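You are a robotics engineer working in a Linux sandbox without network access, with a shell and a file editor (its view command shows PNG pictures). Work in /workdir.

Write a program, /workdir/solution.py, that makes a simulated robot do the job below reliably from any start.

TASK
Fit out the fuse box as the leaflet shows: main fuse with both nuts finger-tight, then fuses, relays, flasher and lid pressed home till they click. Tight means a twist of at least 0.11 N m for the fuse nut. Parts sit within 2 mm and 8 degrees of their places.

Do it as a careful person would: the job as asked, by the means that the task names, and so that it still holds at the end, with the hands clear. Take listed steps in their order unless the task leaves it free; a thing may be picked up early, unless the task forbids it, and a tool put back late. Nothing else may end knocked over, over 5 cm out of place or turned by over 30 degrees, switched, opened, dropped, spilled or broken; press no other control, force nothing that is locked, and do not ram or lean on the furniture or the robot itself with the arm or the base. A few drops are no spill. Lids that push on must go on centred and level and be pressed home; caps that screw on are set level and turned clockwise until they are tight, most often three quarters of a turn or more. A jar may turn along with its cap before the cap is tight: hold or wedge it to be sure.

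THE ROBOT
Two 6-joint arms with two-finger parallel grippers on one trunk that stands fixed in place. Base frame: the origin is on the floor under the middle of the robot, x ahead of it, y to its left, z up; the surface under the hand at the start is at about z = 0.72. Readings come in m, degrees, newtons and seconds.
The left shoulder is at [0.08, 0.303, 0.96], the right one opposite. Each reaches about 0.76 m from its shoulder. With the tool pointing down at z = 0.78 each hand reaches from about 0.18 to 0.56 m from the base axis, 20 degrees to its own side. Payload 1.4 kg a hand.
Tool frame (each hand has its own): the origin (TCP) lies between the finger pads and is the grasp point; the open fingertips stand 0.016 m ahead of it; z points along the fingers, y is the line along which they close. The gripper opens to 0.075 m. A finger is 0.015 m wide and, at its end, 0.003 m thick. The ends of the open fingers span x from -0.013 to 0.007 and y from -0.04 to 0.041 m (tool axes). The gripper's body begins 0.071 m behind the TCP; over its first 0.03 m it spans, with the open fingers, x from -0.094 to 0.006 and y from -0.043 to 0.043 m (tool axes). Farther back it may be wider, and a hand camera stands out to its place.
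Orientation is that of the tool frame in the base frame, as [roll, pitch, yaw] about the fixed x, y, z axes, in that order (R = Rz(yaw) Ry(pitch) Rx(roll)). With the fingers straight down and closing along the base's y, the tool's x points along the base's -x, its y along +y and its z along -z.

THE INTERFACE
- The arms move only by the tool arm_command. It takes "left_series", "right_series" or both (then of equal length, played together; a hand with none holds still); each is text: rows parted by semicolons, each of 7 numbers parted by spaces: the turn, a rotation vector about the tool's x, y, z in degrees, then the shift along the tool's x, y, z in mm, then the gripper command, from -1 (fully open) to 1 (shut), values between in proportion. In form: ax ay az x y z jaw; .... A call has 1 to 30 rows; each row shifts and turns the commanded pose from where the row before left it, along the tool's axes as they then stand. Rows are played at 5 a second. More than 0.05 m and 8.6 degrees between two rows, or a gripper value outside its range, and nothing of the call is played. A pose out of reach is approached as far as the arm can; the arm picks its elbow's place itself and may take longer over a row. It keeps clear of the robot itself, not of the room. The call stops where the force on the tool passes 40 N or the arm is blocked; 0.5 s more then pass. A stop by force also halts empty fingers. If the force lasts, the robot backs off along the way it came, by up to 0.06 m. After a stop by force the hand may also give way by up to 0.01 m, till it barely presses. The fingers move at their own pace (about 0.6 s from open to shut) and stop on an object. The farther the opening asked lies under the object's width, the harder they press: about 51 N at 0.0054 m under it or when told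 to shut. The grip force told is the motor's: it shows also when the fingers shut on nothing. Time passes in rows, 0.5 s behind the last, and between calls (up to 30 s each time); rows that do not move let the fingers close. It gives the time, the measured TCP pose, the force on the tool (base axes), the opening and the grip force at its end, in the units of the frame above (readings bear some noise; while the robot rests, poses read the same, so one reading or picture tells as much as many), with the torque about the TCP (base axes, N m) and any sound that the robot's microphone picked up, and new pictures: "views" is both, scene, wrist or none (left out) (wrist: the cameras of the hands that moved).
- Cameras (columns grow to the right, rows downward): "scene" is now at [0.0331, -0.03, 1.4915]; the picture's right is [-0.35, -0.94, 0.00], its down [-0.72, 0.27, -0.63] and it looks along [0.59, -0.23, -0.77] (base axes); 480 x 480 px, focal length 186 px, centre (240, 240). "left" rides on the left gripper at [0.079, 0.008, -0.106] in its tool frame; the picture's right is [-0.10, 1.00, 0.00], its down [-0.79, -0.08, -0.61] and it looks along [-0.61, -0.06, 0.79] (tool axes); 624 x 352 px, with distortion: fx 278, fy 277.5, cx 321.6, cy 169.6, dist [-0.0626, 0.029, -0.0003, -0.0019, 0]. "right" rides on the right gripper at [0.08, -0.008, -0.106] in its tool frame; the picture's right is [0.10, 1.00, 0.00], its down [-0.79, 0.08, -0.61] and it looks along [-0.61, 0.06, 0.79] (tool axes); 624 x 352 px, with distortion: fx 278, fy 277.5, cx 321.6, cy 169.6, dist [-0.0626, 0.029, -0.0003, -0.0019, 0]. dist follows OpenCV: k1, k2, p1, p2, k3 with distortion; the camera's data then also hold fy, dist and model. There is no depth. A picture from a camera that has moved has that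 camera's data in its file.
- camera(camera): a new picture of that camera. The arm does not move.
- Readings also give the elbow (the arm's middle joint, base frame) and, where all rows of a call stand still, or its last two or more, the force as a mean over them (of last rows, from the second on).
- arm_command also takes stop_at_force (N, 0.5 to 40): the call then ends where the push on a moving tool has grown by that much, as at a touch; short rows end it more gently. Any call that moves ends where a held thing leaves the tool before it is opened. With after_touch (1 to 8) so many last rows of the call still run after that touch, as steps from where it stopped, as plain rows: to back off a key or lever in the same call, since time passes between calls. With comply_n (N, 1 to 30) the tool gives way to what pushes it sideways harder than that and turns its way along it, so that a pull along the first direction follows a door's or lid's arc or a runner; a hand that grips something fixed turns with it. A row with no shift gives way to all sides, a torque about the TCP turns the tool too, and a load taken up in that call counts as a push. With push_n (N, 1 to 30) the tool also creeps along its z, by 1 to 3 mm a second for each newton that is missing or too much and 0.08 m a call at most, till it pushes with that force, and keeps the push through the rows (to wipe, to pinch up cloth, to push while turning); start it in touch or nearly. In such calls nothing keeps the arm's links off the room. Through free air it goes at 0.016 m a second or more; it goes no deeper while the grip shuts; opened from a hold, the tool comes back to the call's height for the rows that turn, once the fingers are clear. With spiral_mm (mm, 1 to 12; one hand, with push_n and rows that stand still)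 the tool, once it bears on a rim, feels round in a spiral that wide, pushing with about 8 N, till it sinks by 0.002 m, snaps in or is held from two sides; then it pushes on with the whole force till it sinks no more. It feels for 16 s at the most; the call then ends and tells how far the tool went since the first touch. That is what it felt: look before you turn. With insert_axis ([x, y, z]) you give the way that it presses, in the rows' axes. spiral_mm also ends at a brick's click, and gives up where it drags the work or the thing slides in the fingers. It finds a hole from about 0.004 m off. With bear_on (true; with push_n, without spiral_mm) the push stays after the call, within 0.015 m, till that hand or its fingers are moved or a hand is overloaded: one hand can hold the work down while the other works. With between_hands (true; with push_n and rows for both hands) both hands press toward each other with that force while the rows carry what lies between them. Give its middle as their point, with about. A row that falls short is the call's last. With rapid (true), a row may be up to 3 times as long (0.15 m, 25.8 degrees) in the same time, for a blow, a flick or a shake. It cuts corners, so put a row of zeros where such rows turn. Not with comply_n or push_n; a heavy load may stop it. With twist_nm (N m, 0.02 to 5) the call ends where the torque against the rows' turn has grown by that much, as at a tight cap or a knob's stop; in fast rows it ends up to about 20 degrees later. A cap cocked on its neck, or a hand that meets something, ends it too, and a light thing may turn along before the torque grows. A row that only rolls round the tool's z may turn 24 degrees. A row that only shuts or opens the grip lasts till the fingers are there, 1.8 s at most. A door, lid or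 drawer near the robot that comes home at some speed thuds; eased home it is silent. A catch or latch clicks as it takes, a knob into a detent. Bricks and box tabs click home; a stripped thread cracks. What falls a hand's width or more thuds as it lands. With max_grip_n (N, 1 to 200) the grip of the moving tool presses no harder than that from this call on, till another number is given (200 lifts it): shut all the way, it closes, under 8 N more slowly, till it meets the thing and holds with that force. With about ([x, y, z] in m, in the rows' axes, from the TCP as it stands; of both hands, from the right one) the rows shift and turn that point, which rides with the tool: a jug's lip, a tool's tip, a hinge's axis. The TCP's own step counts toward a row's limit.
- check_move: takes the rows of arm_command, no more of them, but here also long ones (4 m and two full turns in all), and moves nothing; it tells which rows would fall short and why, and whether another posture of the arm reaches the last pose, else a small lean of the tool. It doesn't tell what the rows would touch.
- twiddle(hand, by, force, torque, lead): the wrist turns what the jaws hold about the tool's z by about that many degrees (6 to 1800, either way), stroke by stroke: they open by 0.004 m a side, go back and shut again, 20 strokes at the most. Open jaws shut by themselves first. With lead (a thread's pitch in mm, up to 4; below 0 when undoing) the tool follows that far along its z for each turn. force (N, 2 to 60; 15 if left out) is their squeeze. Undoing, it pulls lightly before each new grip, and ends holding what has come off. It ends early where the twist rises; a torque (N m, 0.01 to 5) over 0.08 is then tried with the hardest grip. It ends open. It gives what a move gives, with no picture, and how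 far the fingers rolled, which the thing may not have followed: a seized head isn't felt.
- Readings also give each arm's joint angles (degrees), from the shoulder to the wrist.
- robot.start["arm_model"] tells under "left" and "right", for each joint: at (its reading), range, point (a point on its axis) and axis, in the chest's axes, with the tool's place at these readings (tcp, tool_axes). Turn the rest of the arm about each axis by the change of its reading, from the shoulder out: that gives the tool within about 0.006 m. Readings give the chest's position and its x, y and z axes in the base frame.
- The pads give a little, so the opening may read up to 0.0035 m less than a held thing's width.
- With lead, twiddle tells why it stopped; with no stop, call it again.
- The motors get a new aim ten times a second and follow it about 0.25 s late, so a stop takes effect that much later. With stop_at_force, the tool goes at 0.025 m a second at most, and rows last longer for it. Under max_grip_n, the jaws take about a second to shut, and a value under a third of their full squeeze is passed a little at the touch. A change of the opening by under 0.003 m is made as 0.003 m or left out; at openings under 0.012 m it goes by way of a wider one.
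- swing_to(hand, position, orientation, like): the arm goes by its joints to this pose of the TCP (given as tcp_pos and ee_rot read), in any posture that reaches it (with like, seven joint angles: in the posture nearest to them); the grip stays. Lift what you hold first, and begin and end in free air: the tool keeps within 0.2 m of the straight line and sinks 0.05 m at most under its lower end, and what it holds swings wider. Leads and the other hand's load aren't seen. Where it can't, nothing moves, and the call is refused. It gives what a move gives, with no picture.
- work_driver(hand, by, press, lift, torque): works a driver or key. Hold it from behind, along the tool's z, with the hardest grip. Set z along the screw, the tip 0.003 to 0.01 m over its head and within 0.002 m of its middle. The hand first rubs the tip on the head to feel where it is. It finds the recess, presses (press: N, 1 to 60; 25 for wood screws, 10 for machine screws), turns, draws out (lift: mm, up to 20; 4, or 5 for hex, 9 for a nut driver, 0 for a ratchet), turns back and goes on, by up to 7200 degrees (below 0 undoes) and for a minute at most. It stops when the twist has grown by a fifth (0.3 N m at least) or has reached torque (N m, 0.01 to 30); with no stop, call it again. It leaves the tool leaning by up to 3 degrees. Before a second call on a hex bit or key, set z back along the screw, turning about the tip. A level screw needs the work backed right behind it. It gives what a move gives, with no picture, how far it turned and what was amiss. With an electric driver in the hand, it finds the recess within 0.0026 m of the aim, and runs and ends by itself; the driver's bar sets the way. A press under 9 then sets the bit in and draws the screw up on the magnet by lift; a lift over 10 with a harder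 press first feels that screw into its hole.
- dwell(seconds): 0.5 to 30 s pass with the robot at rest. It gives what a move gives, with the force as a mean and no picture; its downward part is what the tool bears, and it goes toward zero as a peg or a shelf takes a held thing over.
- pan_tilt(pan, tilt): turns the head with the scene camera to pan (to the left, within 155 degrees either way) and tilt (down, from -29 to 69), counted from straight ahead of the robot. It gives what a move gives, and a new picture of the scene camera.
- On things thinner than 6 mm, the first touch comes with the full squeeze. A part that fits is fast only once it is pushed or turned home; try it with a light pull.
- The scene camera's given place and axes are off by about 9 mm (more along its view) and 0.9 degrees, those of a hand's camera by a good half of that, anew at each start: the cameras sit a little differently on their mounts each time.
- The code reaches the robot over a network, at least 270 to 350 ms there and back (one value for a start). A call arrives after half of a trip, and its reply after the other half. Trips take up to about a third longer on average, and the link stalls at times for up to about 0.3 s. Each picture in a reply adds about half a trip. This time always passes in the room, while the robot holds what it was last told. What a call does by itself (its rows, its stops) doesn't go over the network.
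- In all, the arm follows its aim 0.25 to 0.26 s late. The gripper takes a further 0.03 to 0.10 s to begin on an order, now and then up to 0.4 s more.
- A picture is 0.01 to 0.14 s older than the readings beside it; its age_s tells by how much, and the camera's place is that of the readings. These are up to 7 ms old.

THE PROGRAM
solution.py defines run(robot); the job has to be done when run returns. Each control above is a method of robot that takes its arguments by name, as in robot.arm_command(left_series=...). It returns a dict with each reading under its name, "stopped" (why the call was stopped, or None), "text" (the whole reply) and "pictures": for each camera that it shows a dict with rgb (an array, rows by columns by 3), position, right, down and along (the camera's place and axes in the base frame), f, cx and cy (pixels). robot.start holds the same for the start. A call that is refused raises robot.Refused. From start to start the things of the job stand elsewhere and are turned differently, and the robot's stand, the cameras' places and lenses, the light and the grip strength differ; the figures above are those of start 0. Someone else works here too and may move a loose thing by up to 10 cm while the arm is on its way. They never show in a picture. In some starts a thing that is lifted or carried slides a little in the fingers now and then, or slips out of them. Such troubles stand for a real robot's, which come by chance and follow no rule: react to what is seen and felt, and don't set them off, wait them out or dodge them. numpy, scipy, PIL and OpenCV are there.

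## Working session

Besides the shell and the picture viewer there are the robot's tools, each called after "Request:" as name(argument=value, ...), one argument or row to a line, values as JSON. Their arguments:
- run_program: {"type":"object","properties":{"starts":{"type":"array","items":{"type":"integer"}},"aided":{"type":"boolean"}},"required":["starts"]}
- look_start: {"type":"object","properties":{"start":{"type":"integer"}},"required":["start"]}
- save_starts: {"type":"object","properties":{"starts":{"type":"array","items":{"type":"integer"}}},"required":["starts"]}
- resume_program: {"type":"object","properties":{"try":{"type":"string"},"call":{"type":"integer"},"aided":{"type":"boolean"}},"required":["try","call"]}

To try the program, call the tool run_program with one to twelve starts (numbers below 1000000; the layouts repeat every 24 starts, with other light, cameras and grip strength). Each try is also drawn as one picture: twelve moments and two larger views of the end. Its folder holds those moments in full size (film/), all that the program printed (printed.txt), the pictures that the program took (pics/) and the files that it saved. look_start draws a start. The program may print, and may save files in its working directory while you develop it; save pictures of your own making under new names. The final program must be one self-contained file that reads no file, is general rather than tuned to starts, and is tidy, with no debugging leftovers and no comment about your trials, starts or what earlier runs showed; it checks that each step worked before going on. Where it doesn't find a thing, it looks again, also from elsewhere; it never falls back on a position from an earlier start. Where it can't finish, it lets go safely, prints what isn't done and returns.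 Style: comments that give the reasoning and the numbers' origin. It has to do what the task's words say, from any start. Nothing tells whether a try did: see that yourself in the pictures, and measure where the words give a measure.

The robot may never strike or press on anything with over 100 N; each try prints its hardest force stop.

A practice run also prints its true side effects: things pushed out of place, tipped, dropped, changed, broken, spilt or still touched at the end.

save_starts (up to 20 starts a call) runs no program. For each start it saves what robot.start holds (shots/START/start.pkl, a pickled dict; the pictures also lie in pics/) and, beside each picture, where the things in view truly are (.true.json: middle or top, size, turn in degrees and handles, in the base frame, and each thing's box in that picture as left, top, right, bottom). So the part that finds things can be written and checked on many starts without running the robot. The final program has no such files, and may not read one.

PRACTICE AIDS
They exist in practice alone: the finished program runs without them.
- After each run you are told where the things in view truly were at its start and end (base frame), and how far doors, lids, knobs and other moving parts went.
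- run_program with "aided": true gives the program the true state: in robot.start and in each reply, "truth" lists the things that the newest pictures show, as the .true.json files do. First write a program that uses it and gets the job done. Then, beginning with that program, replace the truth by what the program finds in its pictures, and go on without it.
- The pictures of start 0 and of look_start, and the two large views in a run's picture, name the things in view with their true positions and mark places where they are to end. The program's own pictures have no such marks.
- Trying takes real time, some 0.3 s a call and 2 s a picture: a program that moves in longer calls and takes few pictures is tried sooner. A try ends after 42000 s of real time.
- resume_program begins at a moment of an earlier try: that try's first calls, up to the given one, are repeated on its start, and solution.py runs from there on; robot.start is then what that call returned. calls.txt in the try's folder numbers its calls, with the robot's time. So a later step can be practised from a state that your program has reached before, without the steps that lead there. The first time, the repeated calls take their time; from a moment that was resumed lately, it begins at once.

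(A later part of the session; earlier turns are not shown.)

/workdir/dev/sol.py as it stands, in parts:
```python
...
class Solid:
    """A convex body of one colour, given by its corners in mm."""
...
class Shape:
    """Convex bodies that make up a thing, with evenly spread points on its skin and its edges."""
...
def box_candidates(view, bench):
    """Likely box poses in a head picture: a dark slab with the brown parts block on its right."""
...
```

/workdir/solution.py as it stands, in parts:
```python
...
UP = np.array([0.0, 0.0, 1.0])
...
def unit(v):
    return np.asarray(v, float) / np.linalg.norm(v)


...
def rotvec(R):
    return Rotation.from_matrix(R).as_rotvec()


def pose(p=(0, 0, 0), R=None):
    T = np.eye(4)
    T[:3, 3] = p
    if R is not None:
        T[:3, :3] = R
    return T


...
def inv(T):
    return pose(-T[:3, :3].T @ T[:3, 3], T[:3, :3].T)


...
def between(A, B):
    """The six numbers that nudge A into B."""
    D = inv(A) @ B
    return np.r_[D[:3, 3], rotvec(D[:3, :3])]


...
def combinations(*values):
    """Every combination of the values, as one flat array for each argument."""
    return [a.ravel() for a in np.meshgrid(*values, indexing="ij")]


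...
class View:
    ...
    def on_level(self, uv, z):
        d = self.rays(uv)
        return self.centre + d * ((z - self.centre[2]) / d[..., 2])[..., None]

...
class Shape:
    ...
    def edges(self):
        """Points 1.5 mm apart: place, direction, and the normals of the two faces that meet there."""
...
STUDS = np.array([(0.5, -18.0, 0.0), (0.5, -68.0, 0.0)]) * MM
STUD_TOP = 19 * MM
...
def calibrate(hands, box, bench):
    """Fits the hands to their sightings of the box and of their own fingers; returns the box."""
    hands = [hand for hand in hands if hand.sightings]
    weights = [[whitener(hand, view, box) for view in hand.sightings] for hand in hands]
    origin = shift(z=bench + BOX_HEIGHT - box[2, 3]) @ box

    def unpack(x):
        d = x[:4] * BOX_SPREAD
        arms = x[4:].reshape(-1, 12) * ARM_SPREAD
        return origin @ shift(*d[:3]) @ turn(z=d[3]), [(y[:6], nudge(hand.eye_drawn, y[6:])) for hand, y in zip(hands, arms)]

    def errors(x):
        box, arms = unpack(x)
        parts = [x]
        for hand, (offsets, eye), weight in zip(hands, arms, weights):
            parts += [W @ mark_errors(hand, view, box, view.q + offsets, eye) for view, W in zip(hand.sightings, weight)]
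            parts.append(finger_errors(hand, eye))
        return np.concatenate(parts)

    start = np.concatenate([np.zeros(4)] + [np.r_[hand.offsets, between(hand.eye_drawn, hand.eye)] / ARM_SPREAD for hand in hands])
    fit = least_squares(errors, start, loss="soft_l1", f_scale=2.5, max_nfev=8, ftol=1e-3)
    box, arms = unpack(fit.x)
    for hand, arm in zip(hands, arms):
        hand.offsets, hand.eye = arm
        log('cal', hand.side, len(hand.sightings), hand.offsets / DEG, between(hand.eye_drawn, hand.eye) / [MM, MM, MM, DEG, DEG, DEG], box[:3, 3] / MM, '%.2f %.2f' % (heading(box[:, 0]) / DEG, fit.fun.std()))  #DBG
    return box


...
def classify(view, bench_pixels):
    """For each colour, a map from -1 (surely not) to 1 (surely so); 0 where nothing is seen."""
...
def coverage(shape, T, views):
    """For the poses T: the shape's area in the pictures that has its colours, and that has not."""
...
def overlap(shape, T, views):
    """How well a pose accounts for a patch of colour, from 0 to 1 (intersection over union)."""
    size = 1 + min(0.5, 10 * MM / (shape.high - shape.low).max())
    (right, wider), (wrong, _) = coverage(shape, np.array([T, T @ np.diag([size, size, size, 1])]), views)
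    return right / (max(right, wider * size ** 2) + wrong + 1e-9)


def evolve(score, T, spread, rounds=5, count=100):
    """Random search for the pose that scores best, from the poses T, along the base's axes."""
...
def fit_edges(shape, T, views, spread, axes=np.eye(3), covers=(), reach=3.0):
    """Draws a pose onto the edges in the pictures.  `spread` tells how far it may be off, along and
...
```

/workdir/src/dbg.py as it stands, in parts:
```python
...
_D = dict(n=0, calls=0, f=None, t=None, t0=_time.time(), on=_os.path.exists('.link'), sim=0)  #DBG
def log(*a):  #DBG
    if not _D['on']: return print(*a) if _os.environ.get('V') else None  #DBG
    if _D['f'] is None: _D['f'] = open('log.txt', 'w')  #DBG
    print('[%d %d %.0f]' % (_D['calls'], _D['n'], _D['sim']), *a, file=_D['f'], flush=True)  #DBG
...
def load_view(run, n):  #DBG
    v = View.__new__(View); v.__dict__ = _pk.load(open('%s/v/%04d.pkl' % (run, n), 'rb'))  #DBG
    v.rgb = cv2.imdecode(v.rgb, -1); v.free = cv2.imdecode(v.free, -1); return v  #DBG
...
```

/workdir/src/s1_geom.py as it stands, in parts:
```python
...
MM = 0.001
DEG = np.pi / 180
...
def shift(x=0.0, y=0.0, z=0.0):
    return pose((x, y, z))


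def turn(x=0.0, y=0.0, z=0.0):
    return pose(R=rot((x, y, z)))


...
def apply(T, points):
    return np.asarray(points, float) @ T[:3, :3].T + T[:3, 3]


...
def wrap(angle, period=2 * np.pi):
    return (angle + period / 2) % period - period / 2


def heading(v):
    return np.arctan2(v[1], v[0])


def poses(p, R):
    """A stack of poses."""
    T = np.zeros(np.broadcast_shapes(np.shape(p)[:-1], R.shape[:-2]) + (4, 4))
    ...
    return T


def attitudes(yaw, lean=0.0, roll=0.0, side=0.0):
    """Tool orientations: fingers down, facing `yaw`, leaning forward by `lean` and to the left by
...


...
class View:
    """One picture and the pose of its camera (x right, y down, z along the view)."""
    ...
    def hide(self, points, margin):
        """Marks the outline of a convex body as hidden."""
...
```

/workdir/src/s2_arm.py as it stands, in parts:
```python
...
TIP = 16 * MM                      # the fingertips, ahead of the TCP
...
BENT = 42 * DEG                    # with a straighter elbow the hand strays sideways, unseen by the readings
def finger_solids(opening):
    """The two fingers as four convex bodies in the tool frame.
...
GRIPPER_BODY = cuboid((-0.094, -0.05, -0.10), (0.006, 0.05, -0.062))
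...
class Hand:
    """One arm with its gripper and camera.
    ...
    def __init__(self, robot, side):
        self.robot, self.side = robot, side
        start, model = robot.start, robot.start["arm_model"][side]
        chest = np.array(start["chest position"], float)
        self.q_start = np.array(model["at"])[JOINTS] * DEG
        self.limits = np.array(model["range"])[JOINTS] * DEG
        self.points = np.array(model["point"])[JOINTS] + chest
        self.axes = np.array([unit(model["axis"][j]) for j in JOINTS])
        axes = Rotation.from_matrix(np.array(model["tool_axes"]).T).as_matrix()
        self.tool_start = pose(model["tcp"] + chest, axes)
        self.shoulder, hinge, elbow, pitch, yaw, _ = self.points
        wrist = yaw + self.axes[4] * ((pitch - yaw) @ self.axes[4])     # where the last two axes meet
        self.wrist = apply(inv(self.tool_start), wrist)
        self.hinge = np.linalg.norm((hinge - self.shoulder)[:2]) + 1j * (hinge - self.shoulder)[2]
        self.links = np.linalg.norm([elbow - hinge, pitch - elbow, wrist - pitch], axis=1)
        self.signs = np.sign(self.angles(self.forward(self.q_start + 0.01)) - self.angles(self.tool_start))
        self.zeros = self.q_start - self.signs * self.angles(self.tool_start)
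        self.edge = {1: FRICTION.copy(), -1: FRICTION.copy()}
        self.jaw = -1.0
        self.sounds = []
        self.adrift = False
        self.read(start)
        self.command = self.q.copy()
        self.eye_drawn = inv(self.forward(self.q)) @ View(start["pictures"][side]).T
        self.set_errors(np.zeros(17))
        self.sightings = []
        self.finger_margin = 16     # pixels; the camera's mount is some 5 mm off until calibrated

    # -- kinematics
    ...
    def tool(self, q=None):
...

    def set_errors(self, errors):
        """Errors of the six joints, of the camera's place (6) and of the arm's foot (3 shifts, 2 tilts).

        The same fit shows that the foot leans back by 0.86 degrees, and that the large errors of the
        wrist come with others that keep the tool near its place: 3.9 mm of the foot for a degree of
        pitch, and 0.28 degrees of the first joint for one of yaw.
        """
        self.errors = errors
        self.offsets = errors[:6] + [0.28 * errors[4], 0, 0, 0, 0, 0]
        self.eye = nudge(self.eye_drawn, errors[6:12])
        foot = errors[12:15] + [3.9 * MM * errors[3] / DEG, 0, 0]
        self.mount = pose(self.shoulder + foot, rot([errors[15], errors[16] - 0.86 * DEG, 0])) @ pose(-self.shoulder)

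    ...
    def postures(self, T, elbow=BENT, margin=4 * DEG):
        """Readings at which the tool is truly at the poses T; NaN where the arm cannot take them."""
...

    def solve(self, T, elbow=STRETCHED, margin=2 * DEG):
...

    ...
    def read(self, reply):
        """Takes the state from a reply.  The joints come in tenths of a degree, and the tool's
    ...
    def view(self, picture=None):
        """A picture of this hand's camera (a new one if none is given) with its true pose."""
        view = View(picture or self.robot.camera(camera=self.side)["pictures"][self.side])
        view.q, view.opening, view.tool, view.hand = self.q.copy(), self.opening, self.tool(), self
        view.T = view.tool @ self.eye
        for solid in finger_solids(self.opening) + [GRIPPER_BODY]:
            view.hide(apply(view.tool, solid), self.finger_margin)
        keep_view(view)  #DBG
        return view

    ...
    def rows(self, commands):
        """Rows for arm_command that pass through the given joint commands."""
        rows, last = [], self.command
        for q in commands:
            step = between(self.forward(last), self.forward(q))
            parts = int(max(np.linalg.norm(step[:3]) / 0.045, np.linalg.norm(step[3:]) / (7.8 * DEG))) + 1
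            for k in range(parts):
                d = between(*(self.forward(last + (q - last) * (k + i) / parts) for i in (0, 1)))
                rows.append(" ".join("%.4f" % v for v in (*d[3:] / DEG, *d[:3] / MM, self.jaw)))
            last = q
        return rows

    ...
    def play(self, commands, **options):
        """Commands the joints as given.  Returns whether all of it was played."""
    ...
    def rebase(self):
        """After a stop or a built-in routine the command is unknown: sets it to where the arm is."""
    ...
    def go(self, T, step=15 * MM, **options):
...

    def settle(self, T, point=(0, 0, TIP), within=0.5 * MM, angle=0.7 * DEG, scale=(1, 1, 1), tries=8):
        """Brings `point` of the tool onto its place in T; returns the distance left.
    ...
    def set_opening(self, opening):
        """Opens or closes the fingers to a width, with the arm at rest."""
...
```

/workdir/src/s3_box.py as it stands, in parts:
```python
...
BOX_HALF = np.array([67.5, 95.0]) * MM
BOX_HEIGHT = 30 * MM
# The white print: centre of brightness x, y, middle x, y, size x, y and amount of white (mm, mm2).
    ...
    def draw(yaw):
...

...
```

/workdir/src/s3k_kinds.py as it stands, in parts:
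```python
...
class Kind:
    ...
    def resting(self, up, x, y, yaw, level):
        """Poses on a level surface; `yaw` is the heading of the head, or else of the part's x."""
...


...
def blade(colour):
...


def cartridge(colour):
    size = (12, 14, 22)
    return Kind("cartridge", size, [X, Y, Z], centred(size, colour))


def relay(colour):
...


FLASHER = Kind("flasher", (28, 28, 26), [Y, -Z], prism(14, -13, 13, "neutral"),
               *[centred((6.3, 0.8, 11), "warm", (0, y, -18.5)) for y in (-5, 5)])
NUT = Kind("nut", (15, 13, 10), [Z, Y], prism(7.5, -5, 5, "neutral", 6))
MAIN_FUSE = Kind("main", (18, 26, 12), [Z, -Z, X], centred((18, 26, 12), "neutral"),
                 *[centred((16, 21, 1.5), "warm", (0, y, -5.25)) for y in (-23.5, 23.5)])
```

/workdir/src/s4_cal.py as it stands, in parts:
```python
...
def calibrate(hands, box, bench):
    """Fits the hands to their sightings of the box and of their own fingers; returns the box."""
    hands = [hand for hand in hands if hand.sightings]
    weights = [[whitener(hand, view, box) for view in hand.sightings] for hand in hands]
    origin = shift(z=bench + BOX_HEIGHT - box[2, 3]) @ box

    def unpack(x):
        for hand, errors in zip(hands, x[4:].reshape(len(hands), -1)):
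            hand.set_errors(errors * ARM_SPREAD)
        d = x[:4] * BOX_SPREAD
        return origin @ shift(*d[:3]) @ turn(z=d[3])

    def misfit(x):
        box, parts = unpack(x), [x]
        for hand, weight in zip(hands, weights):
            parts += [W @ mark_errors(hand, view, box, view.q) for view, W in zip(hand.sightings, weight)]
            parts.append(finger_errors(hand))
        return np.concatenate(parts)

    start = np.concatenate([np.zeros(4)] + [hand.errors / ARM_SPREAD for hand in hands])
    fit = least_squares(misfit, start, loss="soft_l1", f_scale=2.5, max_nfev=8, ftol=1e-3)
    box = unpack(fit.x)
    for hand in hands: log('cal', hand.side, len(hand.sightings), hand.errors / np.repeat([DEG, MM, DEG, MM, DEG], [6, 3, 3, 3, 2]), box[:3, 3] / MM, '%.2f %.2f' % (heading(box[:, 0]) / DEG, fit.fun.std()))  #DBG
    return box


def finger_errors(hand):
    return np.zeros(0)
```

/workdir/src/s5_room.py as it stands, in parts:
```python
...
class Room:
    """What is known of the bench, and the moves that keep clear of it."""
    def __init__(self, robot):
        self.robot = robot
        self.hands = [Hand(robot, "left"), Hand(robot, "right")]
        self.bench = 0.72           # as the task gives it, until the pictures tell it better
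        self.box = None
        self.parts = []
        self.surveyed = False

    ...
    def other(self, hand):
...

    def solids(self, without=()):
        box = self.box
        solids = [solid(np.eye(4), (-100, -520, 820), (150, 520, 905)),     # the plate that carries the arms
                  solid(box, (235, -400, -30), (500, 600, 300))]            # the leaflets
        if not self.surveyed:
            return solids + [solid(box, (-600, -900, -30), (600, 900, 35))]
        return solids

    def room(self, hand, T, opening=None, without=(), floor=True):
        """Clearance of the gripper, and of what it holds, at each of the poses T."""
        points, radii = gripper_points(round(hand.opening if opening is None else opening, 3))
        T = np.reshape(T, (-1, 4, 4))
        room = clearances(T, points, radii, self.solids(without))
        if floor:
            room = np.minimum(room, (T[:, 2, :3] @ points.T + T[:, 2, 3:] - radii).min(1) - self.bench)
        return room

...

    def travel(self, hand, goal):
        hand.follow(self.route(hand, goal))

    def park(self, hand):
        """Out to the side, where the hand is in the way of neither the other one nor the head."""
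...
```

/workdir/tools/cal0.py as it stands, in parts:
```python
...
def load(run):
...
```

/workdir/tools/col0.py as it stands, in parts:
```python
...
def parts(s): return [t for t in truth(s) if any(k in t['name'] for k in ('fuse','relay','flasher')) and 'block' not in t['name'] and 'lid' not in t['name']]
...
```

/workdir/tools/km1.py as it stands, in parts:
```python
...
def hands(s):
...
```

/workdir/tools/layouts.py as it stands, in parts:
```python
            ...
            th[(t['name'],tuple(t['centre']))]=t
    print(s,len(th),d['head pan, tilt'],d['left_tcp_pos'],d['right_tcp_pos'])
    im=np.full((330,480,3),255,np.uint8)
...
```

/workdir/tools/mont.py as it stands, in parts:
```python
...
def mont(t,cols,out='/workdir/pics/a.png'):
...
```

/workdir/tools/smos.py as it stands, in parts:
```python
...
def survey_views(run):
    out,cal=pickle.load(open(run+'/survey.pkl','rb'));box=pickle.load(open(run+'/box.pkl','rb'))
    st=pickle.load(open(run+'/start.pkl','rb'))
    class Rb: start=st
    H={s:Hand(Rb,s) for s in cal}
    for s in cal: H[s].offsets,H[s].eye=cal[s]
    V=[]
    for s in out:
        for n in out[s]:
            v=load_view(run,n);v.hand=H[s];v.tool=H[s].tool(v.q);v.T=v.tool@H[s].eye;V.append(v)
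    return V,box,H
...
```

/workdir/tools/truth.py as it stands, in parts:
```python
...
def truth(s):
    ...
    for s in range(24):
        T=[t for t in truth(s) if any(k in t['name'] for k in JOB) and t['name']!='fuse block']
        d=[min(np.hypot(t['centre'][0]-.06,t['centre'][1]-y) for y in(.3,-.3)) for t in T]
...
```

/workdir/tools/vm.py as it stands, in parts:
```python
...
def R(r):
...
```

```bash
cd /workdir && sed -i 's/^BOX_HEIGHT = 30 \* MM/BOX_HEIGHT = 28 * MM/' src/s3_box.py && sed -i 's|foot = errors\[12:15\] + \[3.9 \* MM \* errors\[3\] / DEG, 0, 0\]|foot = errors[12:15] + np.array([3.9 * errors[3] / DEG, 0, -1.3]) * MM|' src/s2_arm.py && tools/build && cat > tools/recal.py <<'EOF'
# recalibrate runs 017 with the present model -> run/cal2.pkl
import sys;sys.path[:0]=['/workdir/dev','/workdir/tools']
from vm import *
import pickle,time
for s in (3,7,9,10,11,14,16,18,19,20,23):
    run=R('017_start%d'%s)
    class Rb: start=pickle.load(open(run+'/start.pkl','rb'))
    H={k:Hand(Rb,k) for k in('left','right')};box=pickle.load(open(run+'/box.pkl','rb'));t0=time.time()
    for k,h in H.items():
        for n,q,m in pickle.load(open(run+'/%s_marks.pkl'%k,'rb')):
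            v=load_view(run,n);v.marks=m;h.sightings.append(v)
    for _ in range(2): box=calibrate(list(H.values()),box,.72)
    pickle.dump((box,{k:h.errors for k,h in H.items()}),open(run+'/cal2.pkl','wb'))
    print(s,time.time()-t0)
EOF
V=1 OMP_NUM_THREADS=1 python3 tools/recal.py | awk 'NR%5==3||NR%5==4||NR%5==0' | cut -c1-190 | head -12
python3 - <<'EOF'
s=open('/workdir/tools/smos.py').read()
s=s.replace("box=pickle.load(open(run+'/box.pkl','rb'))","box,cal=pickle.load(open(run+'/cal2.pkl','rb'))").replace("H[s].offsets,H[s].eye=cal[s]","H[s].set_errors(cal[s])")
open('/workdir/tools/smos.py','w').write(s)
EOF
cat > tools/fing1.py <<'EOF'
import sys;sys.path[:0]=['/workdir/dev','/workdir/tools']
from smos import *
import os
def medians():
    if os.path.exists('/workdir/dev/fing.pkl'): return pickle.load(open('/workdir/dev/fing.pkl','rb'))
    out=[]
    for s in (3,7,9,10,11,14,16,18,19,20,23):
        run=R('017_start%d'%s);V,box,H=survey_views(run)
        for k,h in H.items():
            vs=[load_view(run,n) for n,_,_ in pickle.load(open(run+'/%s_marks.pkl'%k,'rb'))]
            v=vs[0];v.rgb=np.mean([x.rgb for x in vs],0).astype(np.uint8);v.T=h.eye;v.free[:]=1;v.s=s;v.op=np.mean([x.opening for x in vs]);out.append(v)
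    pickle.dump(out,open('/workdir/dev/fing.pkl','wb'));return out
if __name__=='__main__':
    t=[]
    for v in medians()[:10]:
        sh=Shape(*[Solid(c/MM,'neutral') for c in finger_solids(v.op)])
        t+=[draw(v,[(sh,np.eye(4))],(0,y*v.op/2,0),70,3.4,'%d%s'%(v.s,v.side[0])) for y in(-1,1)]
    mont(t,8)
EOF
OMP_NUM_THREADS=1 python3 tools/fing1.py
```

```text
cal left 11 [ 0.14  0.03 -0.02  3.67  2.26 -0.08  1.55 -4.56  1.75 -0.51  0.28  0.15 -0.32 -0.45 -2.07  0.1   0.08] [477.37 -49.63 748.31] -4.46 0.76
cal right 12 [ 0.09 -0.06  0.21  2.39 -1.47 -2.22  2.42 -2.68 -6.4  -0.75 -0.11 -0.25  0.32  0.45 -1.69  0.11  0.06] [477.37 -49.63 748.31] -4.46 0.76
3 1.7534878253936768
cal left 11 [ -0.14   0.07   0.15  -3.28  -1.06  -1.43   2.29   0.94 -11.05   0.19   0.17   0.1    0.58   1.22   1.21   0.38  -0.09] [483.36 -43.13 747.87] -8.90 0.65
cal right 12 [-0.05  0.01  0.16 -2.86 -0.73  2.72  3.71 -0.21  8.4  -0.28  0.18  0.11 -0.58 -1.22  0.32 -0.23 -0.22] [483.36 -43.13 747.87] -8.90 0.65
7 1.7439186573028564
cal left 12 [-0.07  0.28  0.27 -0.16  1.48  0.05  4.49 -0.4  -4.37  0.35  0.   -0.15  0.33  0.42  0.16 -0.04 -0.13] [474.58 169.   747.94] 5.81 0.65
cal right 12 [-0.03 -0.14  0.19 -1.07 -0.62  3.1  -5.32 -2.67  6.5   0.    0.02  0.29 -0.33 -0.42  0.53  0.07  0.21] [474.58 169.   747.94] 5.81 0.65
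9 1.806809425354004
cal left 12 [-0.09  0.18  0.    3.98 -0.51  1.47  1.66  1.32 11.79  0.23  0.05 -0.07  0.66  1.62 -1.1  -0.17  0.05] [498.12 -19.37 748.02] -5.62 0.74
cal right 12 [-0.    0.   -0.33 -1.86  0.59  1.65  0.86  1.63  0.22  0.12 -0.33 -0.22 -0.66 -1.62  0.82  0.05  0.21] [498.12 -19.37 748.02] -5.62 0.74
10 1.8165662288665771
```

View /workdir/pics/a.png

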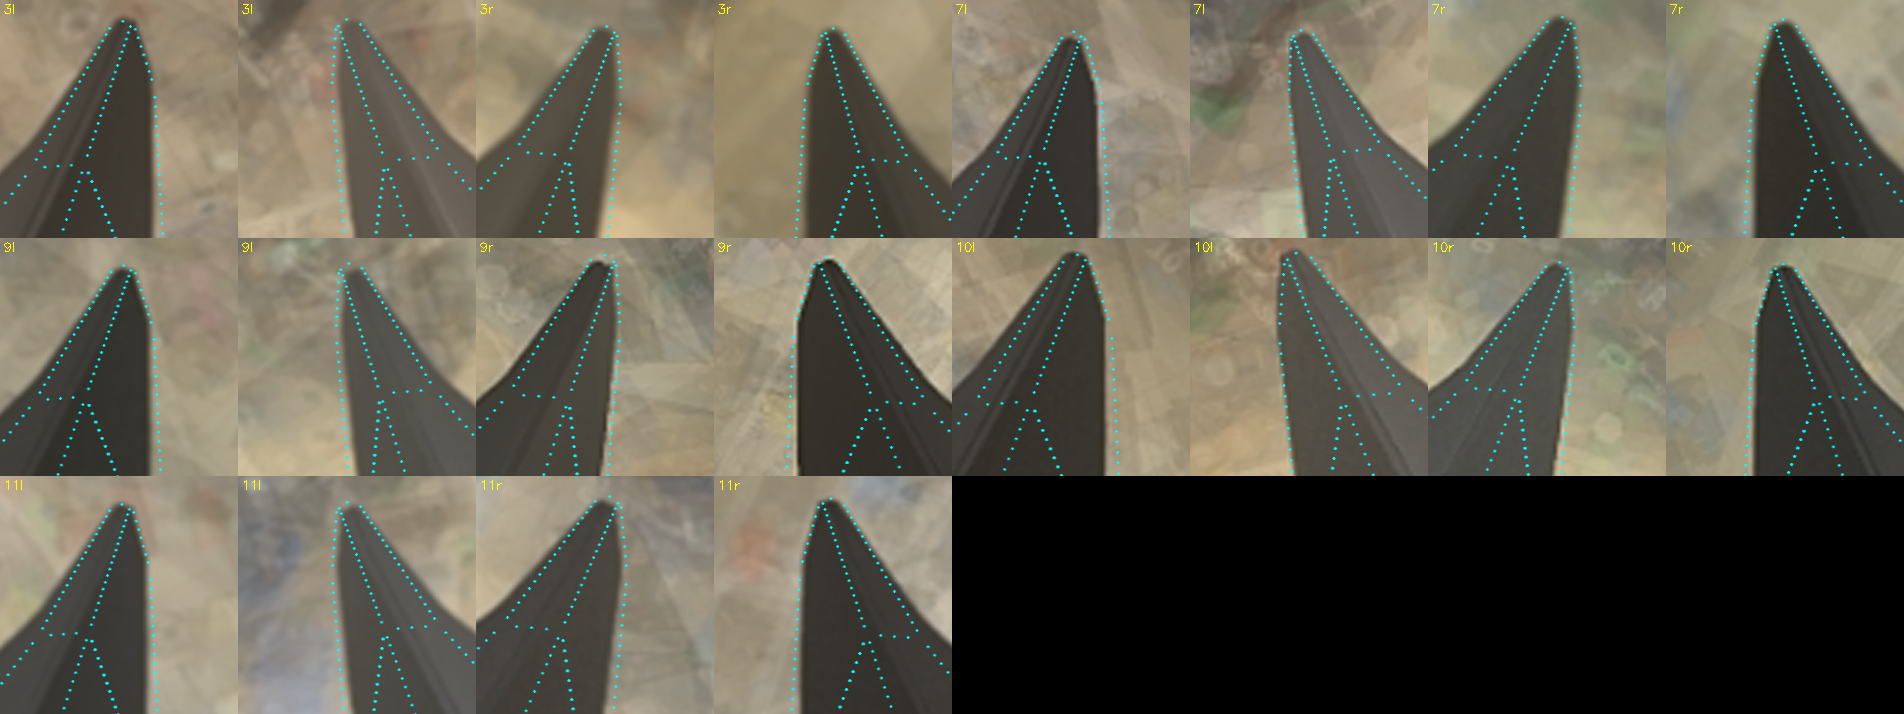

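```bash
cd /workdir && python3 - <<'EOF'
s=open('src/s4_cal.py').read()
s=s.replace('''

def finger_errors(hand):
    return np.zeros(0)
''','').replace("            parts.append(finger_errors(hand))\n","").replace(" and of their own fingers;",";")
open('src/s4_cal.py','w').write(s)
s=open('src/s2_arm.py').read()
s=s.replace('''        self.finger_margin = 16     # pixels; the camera's mount is some 5 mm off until calibrated
''','')
s=s.replace('''        for solid in finger_solids(self.opening) + [GRIPPER_BODY]:
            view.hide(apply(view.tool, solid), self.finger_margin)
''','''        margin = 2 if len(self.sightings) > 8 else 16        # pixels; the camera's mount is some 5 mm off at first
        for solid in finger_solids(self.opening) + [GRIPPER_BODY]:
            view.hide(apply(view.tool, solid), margin)
''')
open('src/s2_arm.py','w').write(s)
EOF
cat >> src/dbg.py <<'EOF'
class _P(_pk.Pickler):  #DBG
    def persistent_id(self, o):  #DBG
        if o is _D.get('robot', 0): return 'robot'  #DBG
        if isinstance(o, type) and globals().get(o.__name__) is o and o.__module__ == View.__module__: return 'c' + o.__name__  #DBG
        if isinstance(o, Kind): return 'k' + [k for k, v in KINDS.items() if v is o][0]  #DBG
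        if isinstance(o, np.ndarray) and o.ndim > 1 and o.shape[:2] == (352, 624): return 'none'  #DBG
class _U(_pk.Unpickler):  #DBG
    def persistent_load(self, p): return _D.get('robot') if p == 'robot' else None if p == 'none' else KINDS[p[1:]] if p[0] == 'k' else globals()[p[1:]]  #DBG
def checkpoint(obj, name):  #DBG
    if not _D['on']: return  #DBG
    _D['robot'] = obj.robot; _os.makedirs('cp', exist_ok=True); log('checkpoint', name)  #DBG
    _P(open('cp/%09.1f_%s.pkl' % (_D['sim'], name.replace(' ', '_')), 'wb')).dump(obj)  #DBG
def restore(robot, path=None):  #DBG
    import glob; _D['robot'] = robot  #DBG
    if path is None:  #DBG
        c = glob.glob('/workdir/runs/*_start%s/cp/*.pkl' % _os.getcwd().split('start')[-1])  #DBG
        path = min(sorted(c)[::-1], key=lambda f: round(abs(float(f.split('/')[-1].split('_')[0]) - robot.start['time']), 1))  #DBG
    log('restore', path, robot and robot.start['time']); obj = _U(open(path, 'rb')).load()  #DBG
    for h in obj.hands if robot else (): q = h.q; h.read(robot.start); log('drift', (h.q - q) / DEG)  #DBG
    return obj  #DBG
EOF
cat > tools/cp <<'EOF'
#!/usr/bin/env python3
# cp RUN [pattern] : checkpoints with their call numbers
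import sys,glob,os
r=sys.argv[1];run=sorted(glob.glob('/workdir/runs/'+r+('' if 'start' in r else '_*')))[-1]
calls=[(int(l.split()[0]),float(l.split()[1])) for l in open(run+'/calls.txt') if l.split()[0].isdigit()]
for f in sorted(glob.glob(run+'/cp/*'+(sys.argv[2] if len(sys.argv)>2 else '')+'*')):
    t=float(os.path.basename(f).split('_')[0]);print(os.path.basename(run),min(calls,key=lambda c:abs(c[1]-t))[0],os.path.basename(f)[:-4])
EOF
chmod +x tools/cp
cat > /tmp/k.py <<'EOF'
import sys;sys.path[:0]=['/workdir/dev','/workdir/tools']
from smos import *; from truth import truth
# insertion feasibility over layouts
class Rb: start=pickle.load(open(R('017_start3')+'/start.pkl','rb'))
H={k:Hand(Rb,k) for k in('left','right')}
seats=[(-43.4,70),(-43.4,-70),(0.6,74),(0.6,36),(.5,-18),(.5,-68),(43.5,70),(43.5,-24),(43.5,-70)]
for s in range(24):
    b=[t for t in truth(s) if t['name']=='fuse block']
    if not b: print(s,'no block');continue
    b=b[0];yaw=wrap(b['yaw']*DEG,np.pi/2);box=shift(*b['centre'][:2],.748)@turn(z=yaw)@shift(-.005,.257)
    o=[]
    for x,y in seats:
        r=''
        for k,h in H.items():
            lean=np.arange(0,50,3)*DEG;best=[]
            for dy,roll in((0,0),(np.pi/2,0),(-np.pi/2,0),(0,np.pi)):
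                Rm=attitudes(yaw+dy,lean,roll);T=poses(apply(box,(x*MM,y*MM,.02))-Rm[:,:,2]*.012,Rm);ok=~np.isnan(h.postures(T,45*DEG)[:,0])
                best.append(lean[ok][0]/DEG if ok.any() else 99)
            r+='%s%2d/%2d'%(k[0],min(best[0],best[3]),min(best[1:3]))
        o.append(r.replace('99','--'))
    print('%2d'%s,*o)
EOF
tools/build; OMP_NUM_THREADS=1 python3 /tmp/k.py
```

```text
 0 l39/--r 9/ 9 l--/--r 0/ 0 l--/--r18/27 l--/--r14/ 0 l--/--r 9/ 0 l--/--r 6/ 0 l--/--r27/48 l--/--r18/36 l--/--r14/29
1 no block
2 no block
3 no block
4 no block
5 no block
6 no block
7 no block
8 no block
9 no block
10 no block
11 no block
12 no block
13 no block
14 no block
15 no block
16 no block
17 no block
18 no block
19 no block
20 no block
21 no block
22 no block
23 no block
```

```bash
cd /workdir && python3 - <<'EOF'
s=open('/tmp/k.py').read()
s=s.replace("""    b=[t for t in truth(s) if t['name']=='fuse block']
    if not b: print(s,'no block');continue
    b=b[0];yaw=wrap(b['yaw']*DEG,np.pi/2);box=shift(*b['centre'][:2],.748)@turn(z=yaw)@shift(-.005,.257)
""","""    box=box_candidates(View(pickle.load(open('/workdir/shots/%d/start.pkl'%s,'rb'))['pictures']['scene']),.72)[0];yaw=heading(box[:,0]);BX[s]=box
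""").replace("for s in range(24):","BX={}\nfor s in range(24):").replace("print('%2d'%s,*o)","print('%2d'%s,box[:2,3],'%3.0f'%(yaw/DEG),*o)")+"pickle.dump(BX,open('/workdir/dev/boxes.pkl','wb'))\n"
s=s.replace("(0.6,74),(0.6,36),","(0.6,74),").replace("(43.5,-24),","(43.5,23),(43.5,-24),")
open('/tmp/k.py','w').write(s)
EOF
OMP_NUM_THREADS=1 python3 /tmp/k.py
```

```text
 0 [ 0.55 -0.19]  -8 l39/--r 6/ 3 l--/--r 0/ 0 l48/--r14/ 0 l--/--r 6/ 0 l--/--r 3/ 0 l--/--r24/45 l--/--r21/39 l--/--r14/33 l--/--r14/24
 1 [0.48 0.07]   4 l 0/ 0r33/29 l 6/ 6r 3/ 0 l 0/ 0r42/45 l 6/ 3r21/27 l14/14r14/14 l 6/ 0r--/-- l12/ 0r39/-- l18/21r29/45 l24/29r24/36
 2 [ 0.58 -0.22] -48 l--/--r24/24 l--/--r 0/ 0 l--/--r36/29 l--/--r 9/ 9 l--/--r 0/ 0 l--/--r--/36 l--/--r33/27 l--/--r18/14 l--/--r 6/ 6
 3 [ 0.47 -0.06]  -4 l 0/ 0r 3/ 3 l27/27r 0/ 0 l 9/ 9r14/14 l24/27r 0/ 0 l36/39r 0/ 0 l18/27r24/27 l27/36r14/18 l33/45r 9/ 6 l45/--r 3/ 0
 4 [ 0.58 -0.19] -56 l--/--r--/29 l45/--r 0/ 0 l--/--r--/33 l--/--r 0/12 l--/--r 0/ 3 l--/--r--/36 l--/--r45/27 l--/--r 3/14 l--/--r 3/ 6
 5 [0.5 0. ] -12 l 0/ 0r29/24 l14/18r 0/ 0 l12/ 0r39/33 l18/27r14/14 l24/36r 3/ 3 l21/--r48/42 l24/--r33/33 l27/--r21/24 l33/--r12/14
 6 [0.44 0.12]  12 l 0/ 0r29/29 l 0/ 0r 3/ 0 l 0/ 0r42/45 l 0/ 0r21/27 l 0/ 0r14/18 l 0/ 0r48/-- l 0/ 0r39/-- l 0/ 0r29/45 l 6/ 6r24/36
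 7 [ 0.46 -0.06]  -8 l 0/ 0r 0/ 3 l24/24r 0/ 0 l 9/ 0r12/12 l21/27r 0/ 0 l33/36r 0/ 0 l18/29r21/21 l24/36r12/12 l33/45r 3/ 0 l42/--r 0/ 0
 8 [ 0.51 -0.15]  -8 l24/33r 0/ 0 l--/--r 0/ 0 l33/--r12/12 l--/--r 0/ 0 l--/--r 0/ 0 l45/--r21/27 l--/--r14/ 0 l--/--r 9/ 0 l--/--r 6/ 0
 9 [ 0.33 -0.57] -52 l--/--r 0/ 0 l--/--r 0/ 0 l--/--r 0/ 0 l--/--r 0/ 0 l--/--r 0/ 0 l--/--r 0/ 0 l--/--r 0/ 0 l--/--r 0/ 0 l--/--r 0/ 0
10 [ 0.56 -0.24] -48 l--/--r 9/18 l--/--r 0/ 0 l--/--r21/27 l--/--r 3/ 6 l--/--r 0/ 0 l--/--r42/33 l--/--r24/21 l--/--r12/12 l--/--r 0/ 0
11 [0.54 0.08]   8 l 0/ 0r42/-- l18/21r21/29 l 6/ 0r--/-- l18/24r36/-- l27/33r29/-- l18/27r--/-- l21/36r--/-- l29/42r45/-- l36/--r39/--
12 [ 0.6  -0.29] -32 l--/--r24/24 l--/--r 0/ 0 l--/--r33/39 l--/--r18/21 l--/--r12/ 0 l--/--r42/-- l--/--r33/48 l--/--r27/42 l--/--r21/33
13 [ 0.5  -0.17] -16 l27/42r 0/ 0 l--/--r 0/ 0 l36/--r 6/ 6 l--/--r 0/ 0 l--/--r 0/ 0 l45/--r14/18 l--/--r 9/ 9 l--/--r 3/ 0 l--/--r 0/ 0
14 [ 0.49 -0.1 ]  -4 l12/ 9r 3/ 0 l42/39r 0/ 0 l21/24r12/14 l36/42r 0/ 0 l--/--r 0/ 0 l29/45r21/27 l39/--r14/18 l48/--r 9/ 0 l--/--r 6/ 0
15 [ 0.51 -0.12] -12 l18/27r 6/ 6 l42/--r 0/ 0 l27/--r14/18 l42/--r 0/ 0 l--/--r 0/ 0 l39/--r24/29 l45/--r18/18 l--/--r 9/ 9 l--/--r 6/ 0
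16 [ 0.76 -0.02] -24 l--/--r--/-- l--/--r--/-- l--/--r--/-- l--/--r--/-- l--/--r--/-- l--/--r--/-- l--/--r--/-- l--/--r--/-- l--/--r--/--
17 [ 0.46 -0.03] -12 l 0/ 0r12/12 l12/12r 0/ 0 l 6/ 0r21/18 l14/18r 0/ 0 l21/27r 0/ 0 l14/24r29/27 l21/33r18/18 l24/42r 6/ 6 l33/48r 0/ 0
18 [0.66 0.27] -24 l29/--r--/-- l14/33r--/-- l42/--r--/-- l29/--r--/-- l27/--r--/-- l--/--r--/-- l45/--r--/-- l39/--r--/-- l36/--r--/--
19 [ 0.51 -0.06] -20 l12/ 0r24/21 l24/39r 0/ 0 l21/--r33/27 l27/--r 9/ 9 l33/--r 0/ 0 l29/--r42/36 l33/--r27/27 l39/--r14/14 l42/--r 6/ 6
20 [ 0.63 -0.31] -60 l--/--r--/36 l--/--r 3/ 6 l--/--r--/45 l--/--r21/24 l--/--r12/12 l--/--r--/-- l--/--r--/39 l--/--r36/29 l--/--r21/18
21 [ 0.46 -0.16]  -8 l18/18r 0/ 0 l--/48r 0/ 0 l27/33r 0/ 0 l45/--r 0/ 0 l--/--r 0/ 0 l36/--r 9/ 6 l45/--r 3/ 0 l--/--r 0/ 0 l--/--r 0/ 0
22 [ 0.44 -0.07]  -4 l 0/ 0r 0/ 0 l24/24r 0/ 0 l 6/ 3r 6/ 3 l21/21r 0/ 0 l33/33r 0/ 0 l14/18r14/14 l21/27r 6/ 3 l29/36r 0/ 0 l42/45r 0/ 0
23 [ 0.8  -0.41] -60 l--/--r--/-- l--/--r--/-- l--/--r--/-- l--/--r--/-- l--/--r--/-- l--/--r--/-- l--/--r--/-- l--/--r--/-- l--/--r--/--
```

```bash
cd /workdir && cat >> src/s3k_kinds.py <<'EOF'
KINDS = {**{colour + " blade": blade(colour) for colour in ("red", "blue", "yellow", "green", "warm")},
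         **{colour + " cartridge": cartridge(colour) for colour in ("pink", "green")},
         **{colour + " relay": relay(colour) for colour in ("neutral", "blue")},
         "flasher": FLASHER, "nut": NUT, "main": MAIN_FUSE}


class Part:
    """One part of the job.  `seat` is its pose in the box frame when it is fitted."""

    def __init__(self, name, kind, x=0.0, y=0.0, z=0.0):
        self.name, self.kind, self.seat = name, KINDS[kind], shift(x * MM, y * MM, z * MM)
        self.T = None           # where it was last seen
        self.fitted = False

    def blocks(self):
        """The part as obstacles: its body and each pin."""
        return [solid(self.T, body.corners.min(0) / MM, body.corners.max(0) / MM) for body in self.kind.shape.solids]


def parts_list():
    """The parts in the order of the leaflet."""
    blades = [("10 A", "red"), ("15 A", "blue"), ("20 A", "yellow"), ("10 A", "red"),
              ("30 A", "green"), ("15 A", "blue"), ("5 A", "warm"), ("20 A", "yellow")]
    return [Part("main fuse", "main", 0.5, -43, 8), Part("left nut", "nut", 0.5, -18, 8.5), Part("right nut", "nut", 0.5, -68, 8.5),
            Part("30 A cartridge", "pink cartridge", 0.6, 74, 2), Part("40 A cartridge", "green cartridge", 0.6, 36, 2),
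            Part("horn relay", "neutral relay", 43.5, 70.1, 12.5), Part("fan relay", "blue relay", 43.5, 23.1, 12.5),
            Part("pump relay", "neutral relay", 43.5, -23.9, 12.5), Part("flasher", "flasher", 43.5, -70, 13),
            *[Part("%s fuse of slot %d" % (rating, k + 1), colour + " blade", -43.4, 70 - 20 * k, 6.15)
              for k, (rating, colour) in enumerate(blades)]]
EOF
python3 - <<'EOF'
s=open('/workdir/src/s5_room.py').read()
s=s.replace('''        if not self.surveyed:
            return solids + [solid(box, (-600, -900, -30), (600, 900, 35))]
        return solids
''','''        if not self.surveyed:
            return solids + [solid(box, (-600, -900, -30), (600, 900, 35))]
        solids += [solid(box, (-71, -98.5, -28), (71, 98.5, 0)), solid(box, (-60, -118, -28), (60, 118, -24)),
                   solid(box, (-82, -364, -28), (92, -150, -12))]
        solids += [solid(box @ pose(stud), (-4, -4, 0), (4, 4, STUD_TOP / MM)) for stud in STUDS]
        held = [hand.load for hand in self.hands]
        return solids + [block for part in self.parts if part.T is not None and part not in [*without, *held] for block in part.blocks()]
''')
s=s.replace('''        T = np.reshape(T, (-1, 4, 4))
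''','''        if hand.load is not None and hand.load not in without:
            skin = apply(hand.grip, hand.load.kind.shape.edges[0, ::3]).astype(np.float32)
            points, radii = np.vstack([points, skin]), np.r_[radii, np.zeros(len(skin), np.float32)]
        T = np.reshape(T, (-1, 4, 4))
''')
s=s.replace('''        self.parts = []
''','''        self.parts = parts_list()
''')
s=s.replace('''    def travel(self, hand, goal):
''','''    def travel(self, hand, goal, alone=True):
        if alone:
            self.park(self.other(hand))
''')
open('/workdir/src/s5_room.py','w').write(s)
s=open('/workdir/src/s2_arm.py').read()
s=s.replace('''        self.sounds = []
''','''        self.load, self.grip = None, None       # the part that is held, and its pose in the tool frame
        self.sounds = []
''')
open('/workdir/src/s2_arm.py','w').write(s)
EOF
cat > dev/x1.py <<'EOF'


# experiment helpers
def from017(robot, s):
    run = '/workdir/runs/017_start%d/' % s
    now = robot.start; robot.start = _pk.load(open(run + 'start.pkl', 'rb'))
    r = Room(robot); robot.start = now
    r.box, cal = _pk.load(open(run + 'cal2.pkl', 'rb')); r.surveyed = True
    for h in r.hands:
        h.set_errors(cal[h.side]); h.sightings = [None] * 12
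        if 'left_tcp_pos' in now and hasattr(robot, 'arm_command'): h.read(now); h.rebase()
    import json, glob
    T = []
    for f in glob.glob('/workdir/shots/%d/pics/*.true.json' % s): T += [t for t in json.load(open(f))['things'] if not any(u['centre'] == t['centre'] for u in T)]
    names = {'main fuse': 'main', 'fuse nut': 'nut', 'ten amp fuse': '10 A f', 'fifteen amp fuse': '15 A f', 'twenty amp fuse': '20 A f', 'thirty amp fuse': '30 A f', 'five amp fuse': '5 A f', 'cartridge fuse': 'cartridge', 'flasher unit': 'flasher'}
    for t in T:
        key = names.get(t['name'], t['name'])
        ps = [p for p in r.parts if p.T is None and (key in p.name if key[0] != '5' else p.name.startswith(key))]
        if not ps: continue
        p = ps[0]; k = p.kind
        yaw = t['yaw'] * DEG + {'relay': np.pi, 'main': np.pi / 2, 'cartridge': np.pi / 2}.get(k.name, 0)
        p.T = k.resting(k.ups[0], *t['centre'][:2], yaw, .72) @ pose(-(k.shape.low + k.shape.high) / 2 * [0, 0, 1 - k.ups[0][2]])
    return r

def prep(r, v):
    uv = np.stack(np.meshgrid(np.arange(0, 624, 4.), np.arange(0, 352, 4.)), -1); P = apply(inv(r.box), v.on_level(uv, .72))
    ok = (np.abs(P[..., 0] + .03) < .23) & (np.abs(P[..., 1] + .1) < .42) & ~((np.abs(P[..., 0]) < .1) & (np.abs(P[..., 1] + .12) < .26))
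    classify(v, (cv2.resize(ok.astype(np.uint8), (624, 352)) * v.free) > 0); return v

_S = []
def shot(v, shapes, text='', centre=None, size=110, zoom=2.4):
    _S.append(draw(v, shapes, centre, size, zoom, '%d%s %s' % (v.n, v.hand.side[0], text)))
    t = _S + [np.zeros_like(_S[0])] * (-len(_S) % 7)
    cv2.imwrite('shots.png', np.vstack([np.hstack(t[i:i + 7]) for i in range(0, len(t), 7)]))
U6 = np.repeat([MM, DEG], 3)

def locate(r, p, vs, wide=False):
    k = p.kind
    for v in vs: prep(r, v)
    x, y, yaw = combinations([-.003, .003], [-.003, .003], np.arange(0, 360, 15) * DEG if wide else heading(p.T[:3, 0 if k.ups[0][2] else 2]) + np.array([-5, 5]) * DEG)
    T, sc = evolve(lambda T: np.subtract(*coverage(k.shape, T, vs)), k.resting(k.ups[0], p.T[0, 3] + x, p.T[1, 3] + y, yaw, .72), np.array([2, 2, 0, 0, 0, 8]) * U6)
    T, con = fit_edges(k.shape, T, vs, np.array([2, 2, .5, .5, .5, 8]) * U6)
    log('locate', p.name, (T - p.T)[:3, 3] / MM, '%.1f' % (between(p.T, T)[3:] @ k.ups[0] / DEG), '%.2f %.2f' % (overlap(k.shape, T, vs), con)); p.T = T
    shot(vs[-1], [(k.shape, T)], 'loc')

def still(h):
    h.play([h.command]); return h.view()

def shut(h):
    h.jaw = 1.0; h.play([h.command] * 3); log('shut', h.side, h.opening, h.grip_force)

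def side_grip(p, out):
    "tool pose for the helper"
    k = p.kind; head = unit(p.T[:3, 2] * [1, 1, 0]); R = np.array([head, np.cross(-UP, head), -UP]).T
    low = {'blade': -0.3, 'cartridge': 1.5}.get(k.name, 8) * MM
    tip = p.T[:3, 3] + head * (k.half[2] - out - 6 * MM); tip[2] = .72 + low
    return pose(tip + UP * TIP, R)

def pick(r, h, p, grip, width, wide=False):
    h.set_opening(width + 16 * MM)
    r.travel(h, h.solve(shift(z=.035) @ grip(), BENT))
    locate(r, p, [still(h)], wide)
    h.go(shift(z=.008) @ grip()); log('settle', h.settle(shift(z=.008) @ grip()) / MM)
    locate(r, p, [still(h)])
    log('settle', h.settle(grip(), scale=(1, 1, .7)) / MM, between(grip(), h.tool()) / U6)
    shut(h); h.load, h.grip = p, inv(h.tool()) @ p.T
    h.go(shift(z=.05) @ h.tool())
    in_hand(r, h, [still(h)], np.array([1.5, .3, .6, 1, 2, 2]))

def in_hand(r, h, vs, spread):
    T = h.tool(); p = h.load; old = h.grip.copy()
    h.grip[1, 3] = 0
    P, con = fit_edges(p.kind.shape, T @ h.grip, vs, spread * U6, T[:3, :3], [(Solid(c / MM, ''), g.tool()) for g in r.hands for c in finger_solids(g.opening)], 4)
    h.grip = inv(T) @ P; log('in hand', p.name, h.grip[:3, 3] / MM, 'change', (h.grip - old)[:3, 3] / MM, rotvec(h.grip[:3, :3] @ old[:3, :3].T) / DEG, '%.2f' % con)
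    for v in vs: shot(v, [(p.kind.shape, P), (Shape(*[Solid(c / MM, '') for c in finger_solids(h.opening)[::2]]), T)], 'hand')

def top_grip(p, lean, deep):
    "tool pose in the part frame"
    R = attitudes(0., lean); corner = np.array([6 if lean > 0 else -7, 0, 16]) * MM
    return pose(np.array([0, 0, p.kind.half[2] - deep]) - R @ corner + [-(6.5 * MM * np.cos(lean) - .5 * deep * np.sin(2 * lean)) * np.sign(lean + 1e-9), 0, 0], R)

@functools.lru_cache(None)
def _cloud():
    rng = np.random.default_rng(1); n = 30000
    return poses(rng.uniform([.27, -.12, .8], [.42, .12, .9], (n, 3)), Rotation.random(n, random_state=1).as_matrix())

def meeting(r, a, A, b, B):
    "A, B tool poses in part frame"
    H = _cloud(); qa, qb = a.postures(H @ A), b.postures(H @ B @ shift(z=-.02))
    room = lambda h, q: np.minimum(np.minimum(q - h.limits[:, 0], h.limits[:, 1] - q).min(1), q[:, 2] - BENT + 10 * DEG)
    m = np.minimum(room(a, qa), room(b, qb)); ok = np.flatnonzero(m > 0)
    for i in ok[np.argsort(-m[ok])][:60]:
        if min(r.room(a, H[i] @ A)[0], r.room(b, H[i] @ B)[0], r.room(b, H[i] @ B @ shift(z=-.06))[0]) > .025: return m[i], H[i]
    return 0, None

def handover(r, a, b, G, width):
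    p = a.load; flips = [G] if p.kind.name == 'relay' else [G, turn(z=np.pi) @ G]
    m, H, G = max([(*meeting(r, a, inv(a.grip), b, F), F) for F in flips], key=lambda x: x[0])
    log('meeting', m / DEG, H[:3, 3], (H @ inv(a.grip))[:3, 2], (H @ G)[:3, 2], (H @ G)[:3, 0])
    r.travel(a, a.solve(H @ inv(a.grip))); b.set_opening(width + 10 * MM)
    P = a.tool() @ a.grip
    r.travel(b, b.solve(P @ G @ shift(z=-.06)), False); b.go(P @ G @ shift(z=-.02)); b.settle(P @ G @ shift(z=-.02), within=1 * MM)
    covers = lambda: [(Solid(c / MM, ''), g.tool()) for g in r.hands for c in finger_solids(g.opening)]
    fing = lambda h: Shape(*[Solid(c / MM, '') for c in finger_solids(h.opening)[::2]])
    vb, va = still(b), still(a)
    Q, con = fit_edges(p.kind.shape, P, [vb], np.array([2, 2, 2, 1, 1, 1]) * U6, covers=covers(), reach=4)
    F, con2 = fit_edges(fing(b), b.tool(), [va], np.array([2, 2, 2, .3, .3, .3]) * U6, covers=covers()[:4] if a is r.hands[0] else covers()[4:], reach=4)
    log('seen by taker', (Q - P)[:3, 3] @ b.tool()[:3, :3] / MM, '%.2f' % con, 'fingers by giver', (b.tool() - F)[:3, 3] @ b.tool()[:3, :3] / MM, '%.2f' % con2)
    shot(vb, [(p.kind.shape, Q), (fing(a), a.tool())], 'pre'); shot(va, [(p.kind.shape, P), (fing(b), F)], 'pre')
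    b.go(Q @ G @ shift(z=-.003)); log('settle', b.settle(Q @ G) / MM, between(Q @ G, b.tool()) / U6)
    shot(still(a), [(p.kind.shape, P), (fing(b), b.tool())], 'at')
    shut(b); a.set_opening(a.opening + 14 * MM); b.play([b.command])
    b.load, a.load = p, None; b.grip = inv(b.tool()) @ Q
    if abs(b.grip[1, 1]) > .5 and p.kind.name != 'relay' and b.grip[1, 1] < 0: b.grip = b.grip @ turn(z=np.pi)
    a.go(a.tool() @ shift(z=-.025)); a.set_opening(.06)
    vb, va = still(b), a.view()
    in_hand(r, b, [vb], np.array([1, .3, 1, 1, 2, 1])); in_hand(r, b, [vb, va], np.array([2, .3, 2, 1, 4, 1]))
    a.go(a.tool() @ shift(z=-.04))
EOF
cat > dev/e5.py <<'EOF'

def run(robot):
    r = from017(robot, 3); L, Rr = r.hands
    ps = [p for p in r.parts if p.kind.name == 'blade' and p.T is not None and not np.isnan(L.postures(side_grip(p, .007))[0]) and r.room(L, side_grip(p, .007), .035, [p], False)[0] > .003]
    log([(p.name, p.T[:2, 3]) for p in ps]); p = ps[0]
    checkpoint(r, 'begin')
    pick(r, L, p, lambda: side_grip(p, .007), .019)
    checkpoint(r, 'picked')
    handover(r, L, Rr, top_grip(p, 10 * DEG, .007), .005)
    checkpoint(r, 'handed')
EOF
tools/build dev/x1.py dev/e5.py; V=1 OMP_NUM_THREADS=1 python3 - <<'EOF'
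exec(open('/workdir/solution.py').read())
class Rb: start={}
r=from017(Rb,3);L,Rr=r.hands
for p in r.parts:
    if p.T is not None: print(p.name,p.T[:2,3],[(not np.isnan(h.postures(side_grip(p,.007))[0]),round(r.room(h,side_grip(p,.007),.035,[p],False)[0]/MM)) for h in r.hands])
p=r.parts[-4];L.load=p;L.grip=inv(side_grip(p,.007))@p.T
for F in(np.eye(4),turn(z=np.pi)):
    G=F@top_grip(p,10*DEG,.007);print(meeting(r,L,inv(L.grip),Rr,G),G[:3,3]/MM)
EOF
```

```text
<string>:24: RuntimeWarning: invalid value encountered in divide
<string>:382: RuntimeWarning: invalid value encountered in scalar divide
<string>:389: RuntimeWarning: invalid value encountered in scalar divide
Traceback (most recent call last):
  File "<stdin>", line 5, in <module>
ValueError: cannot convert float NaN to integer
```

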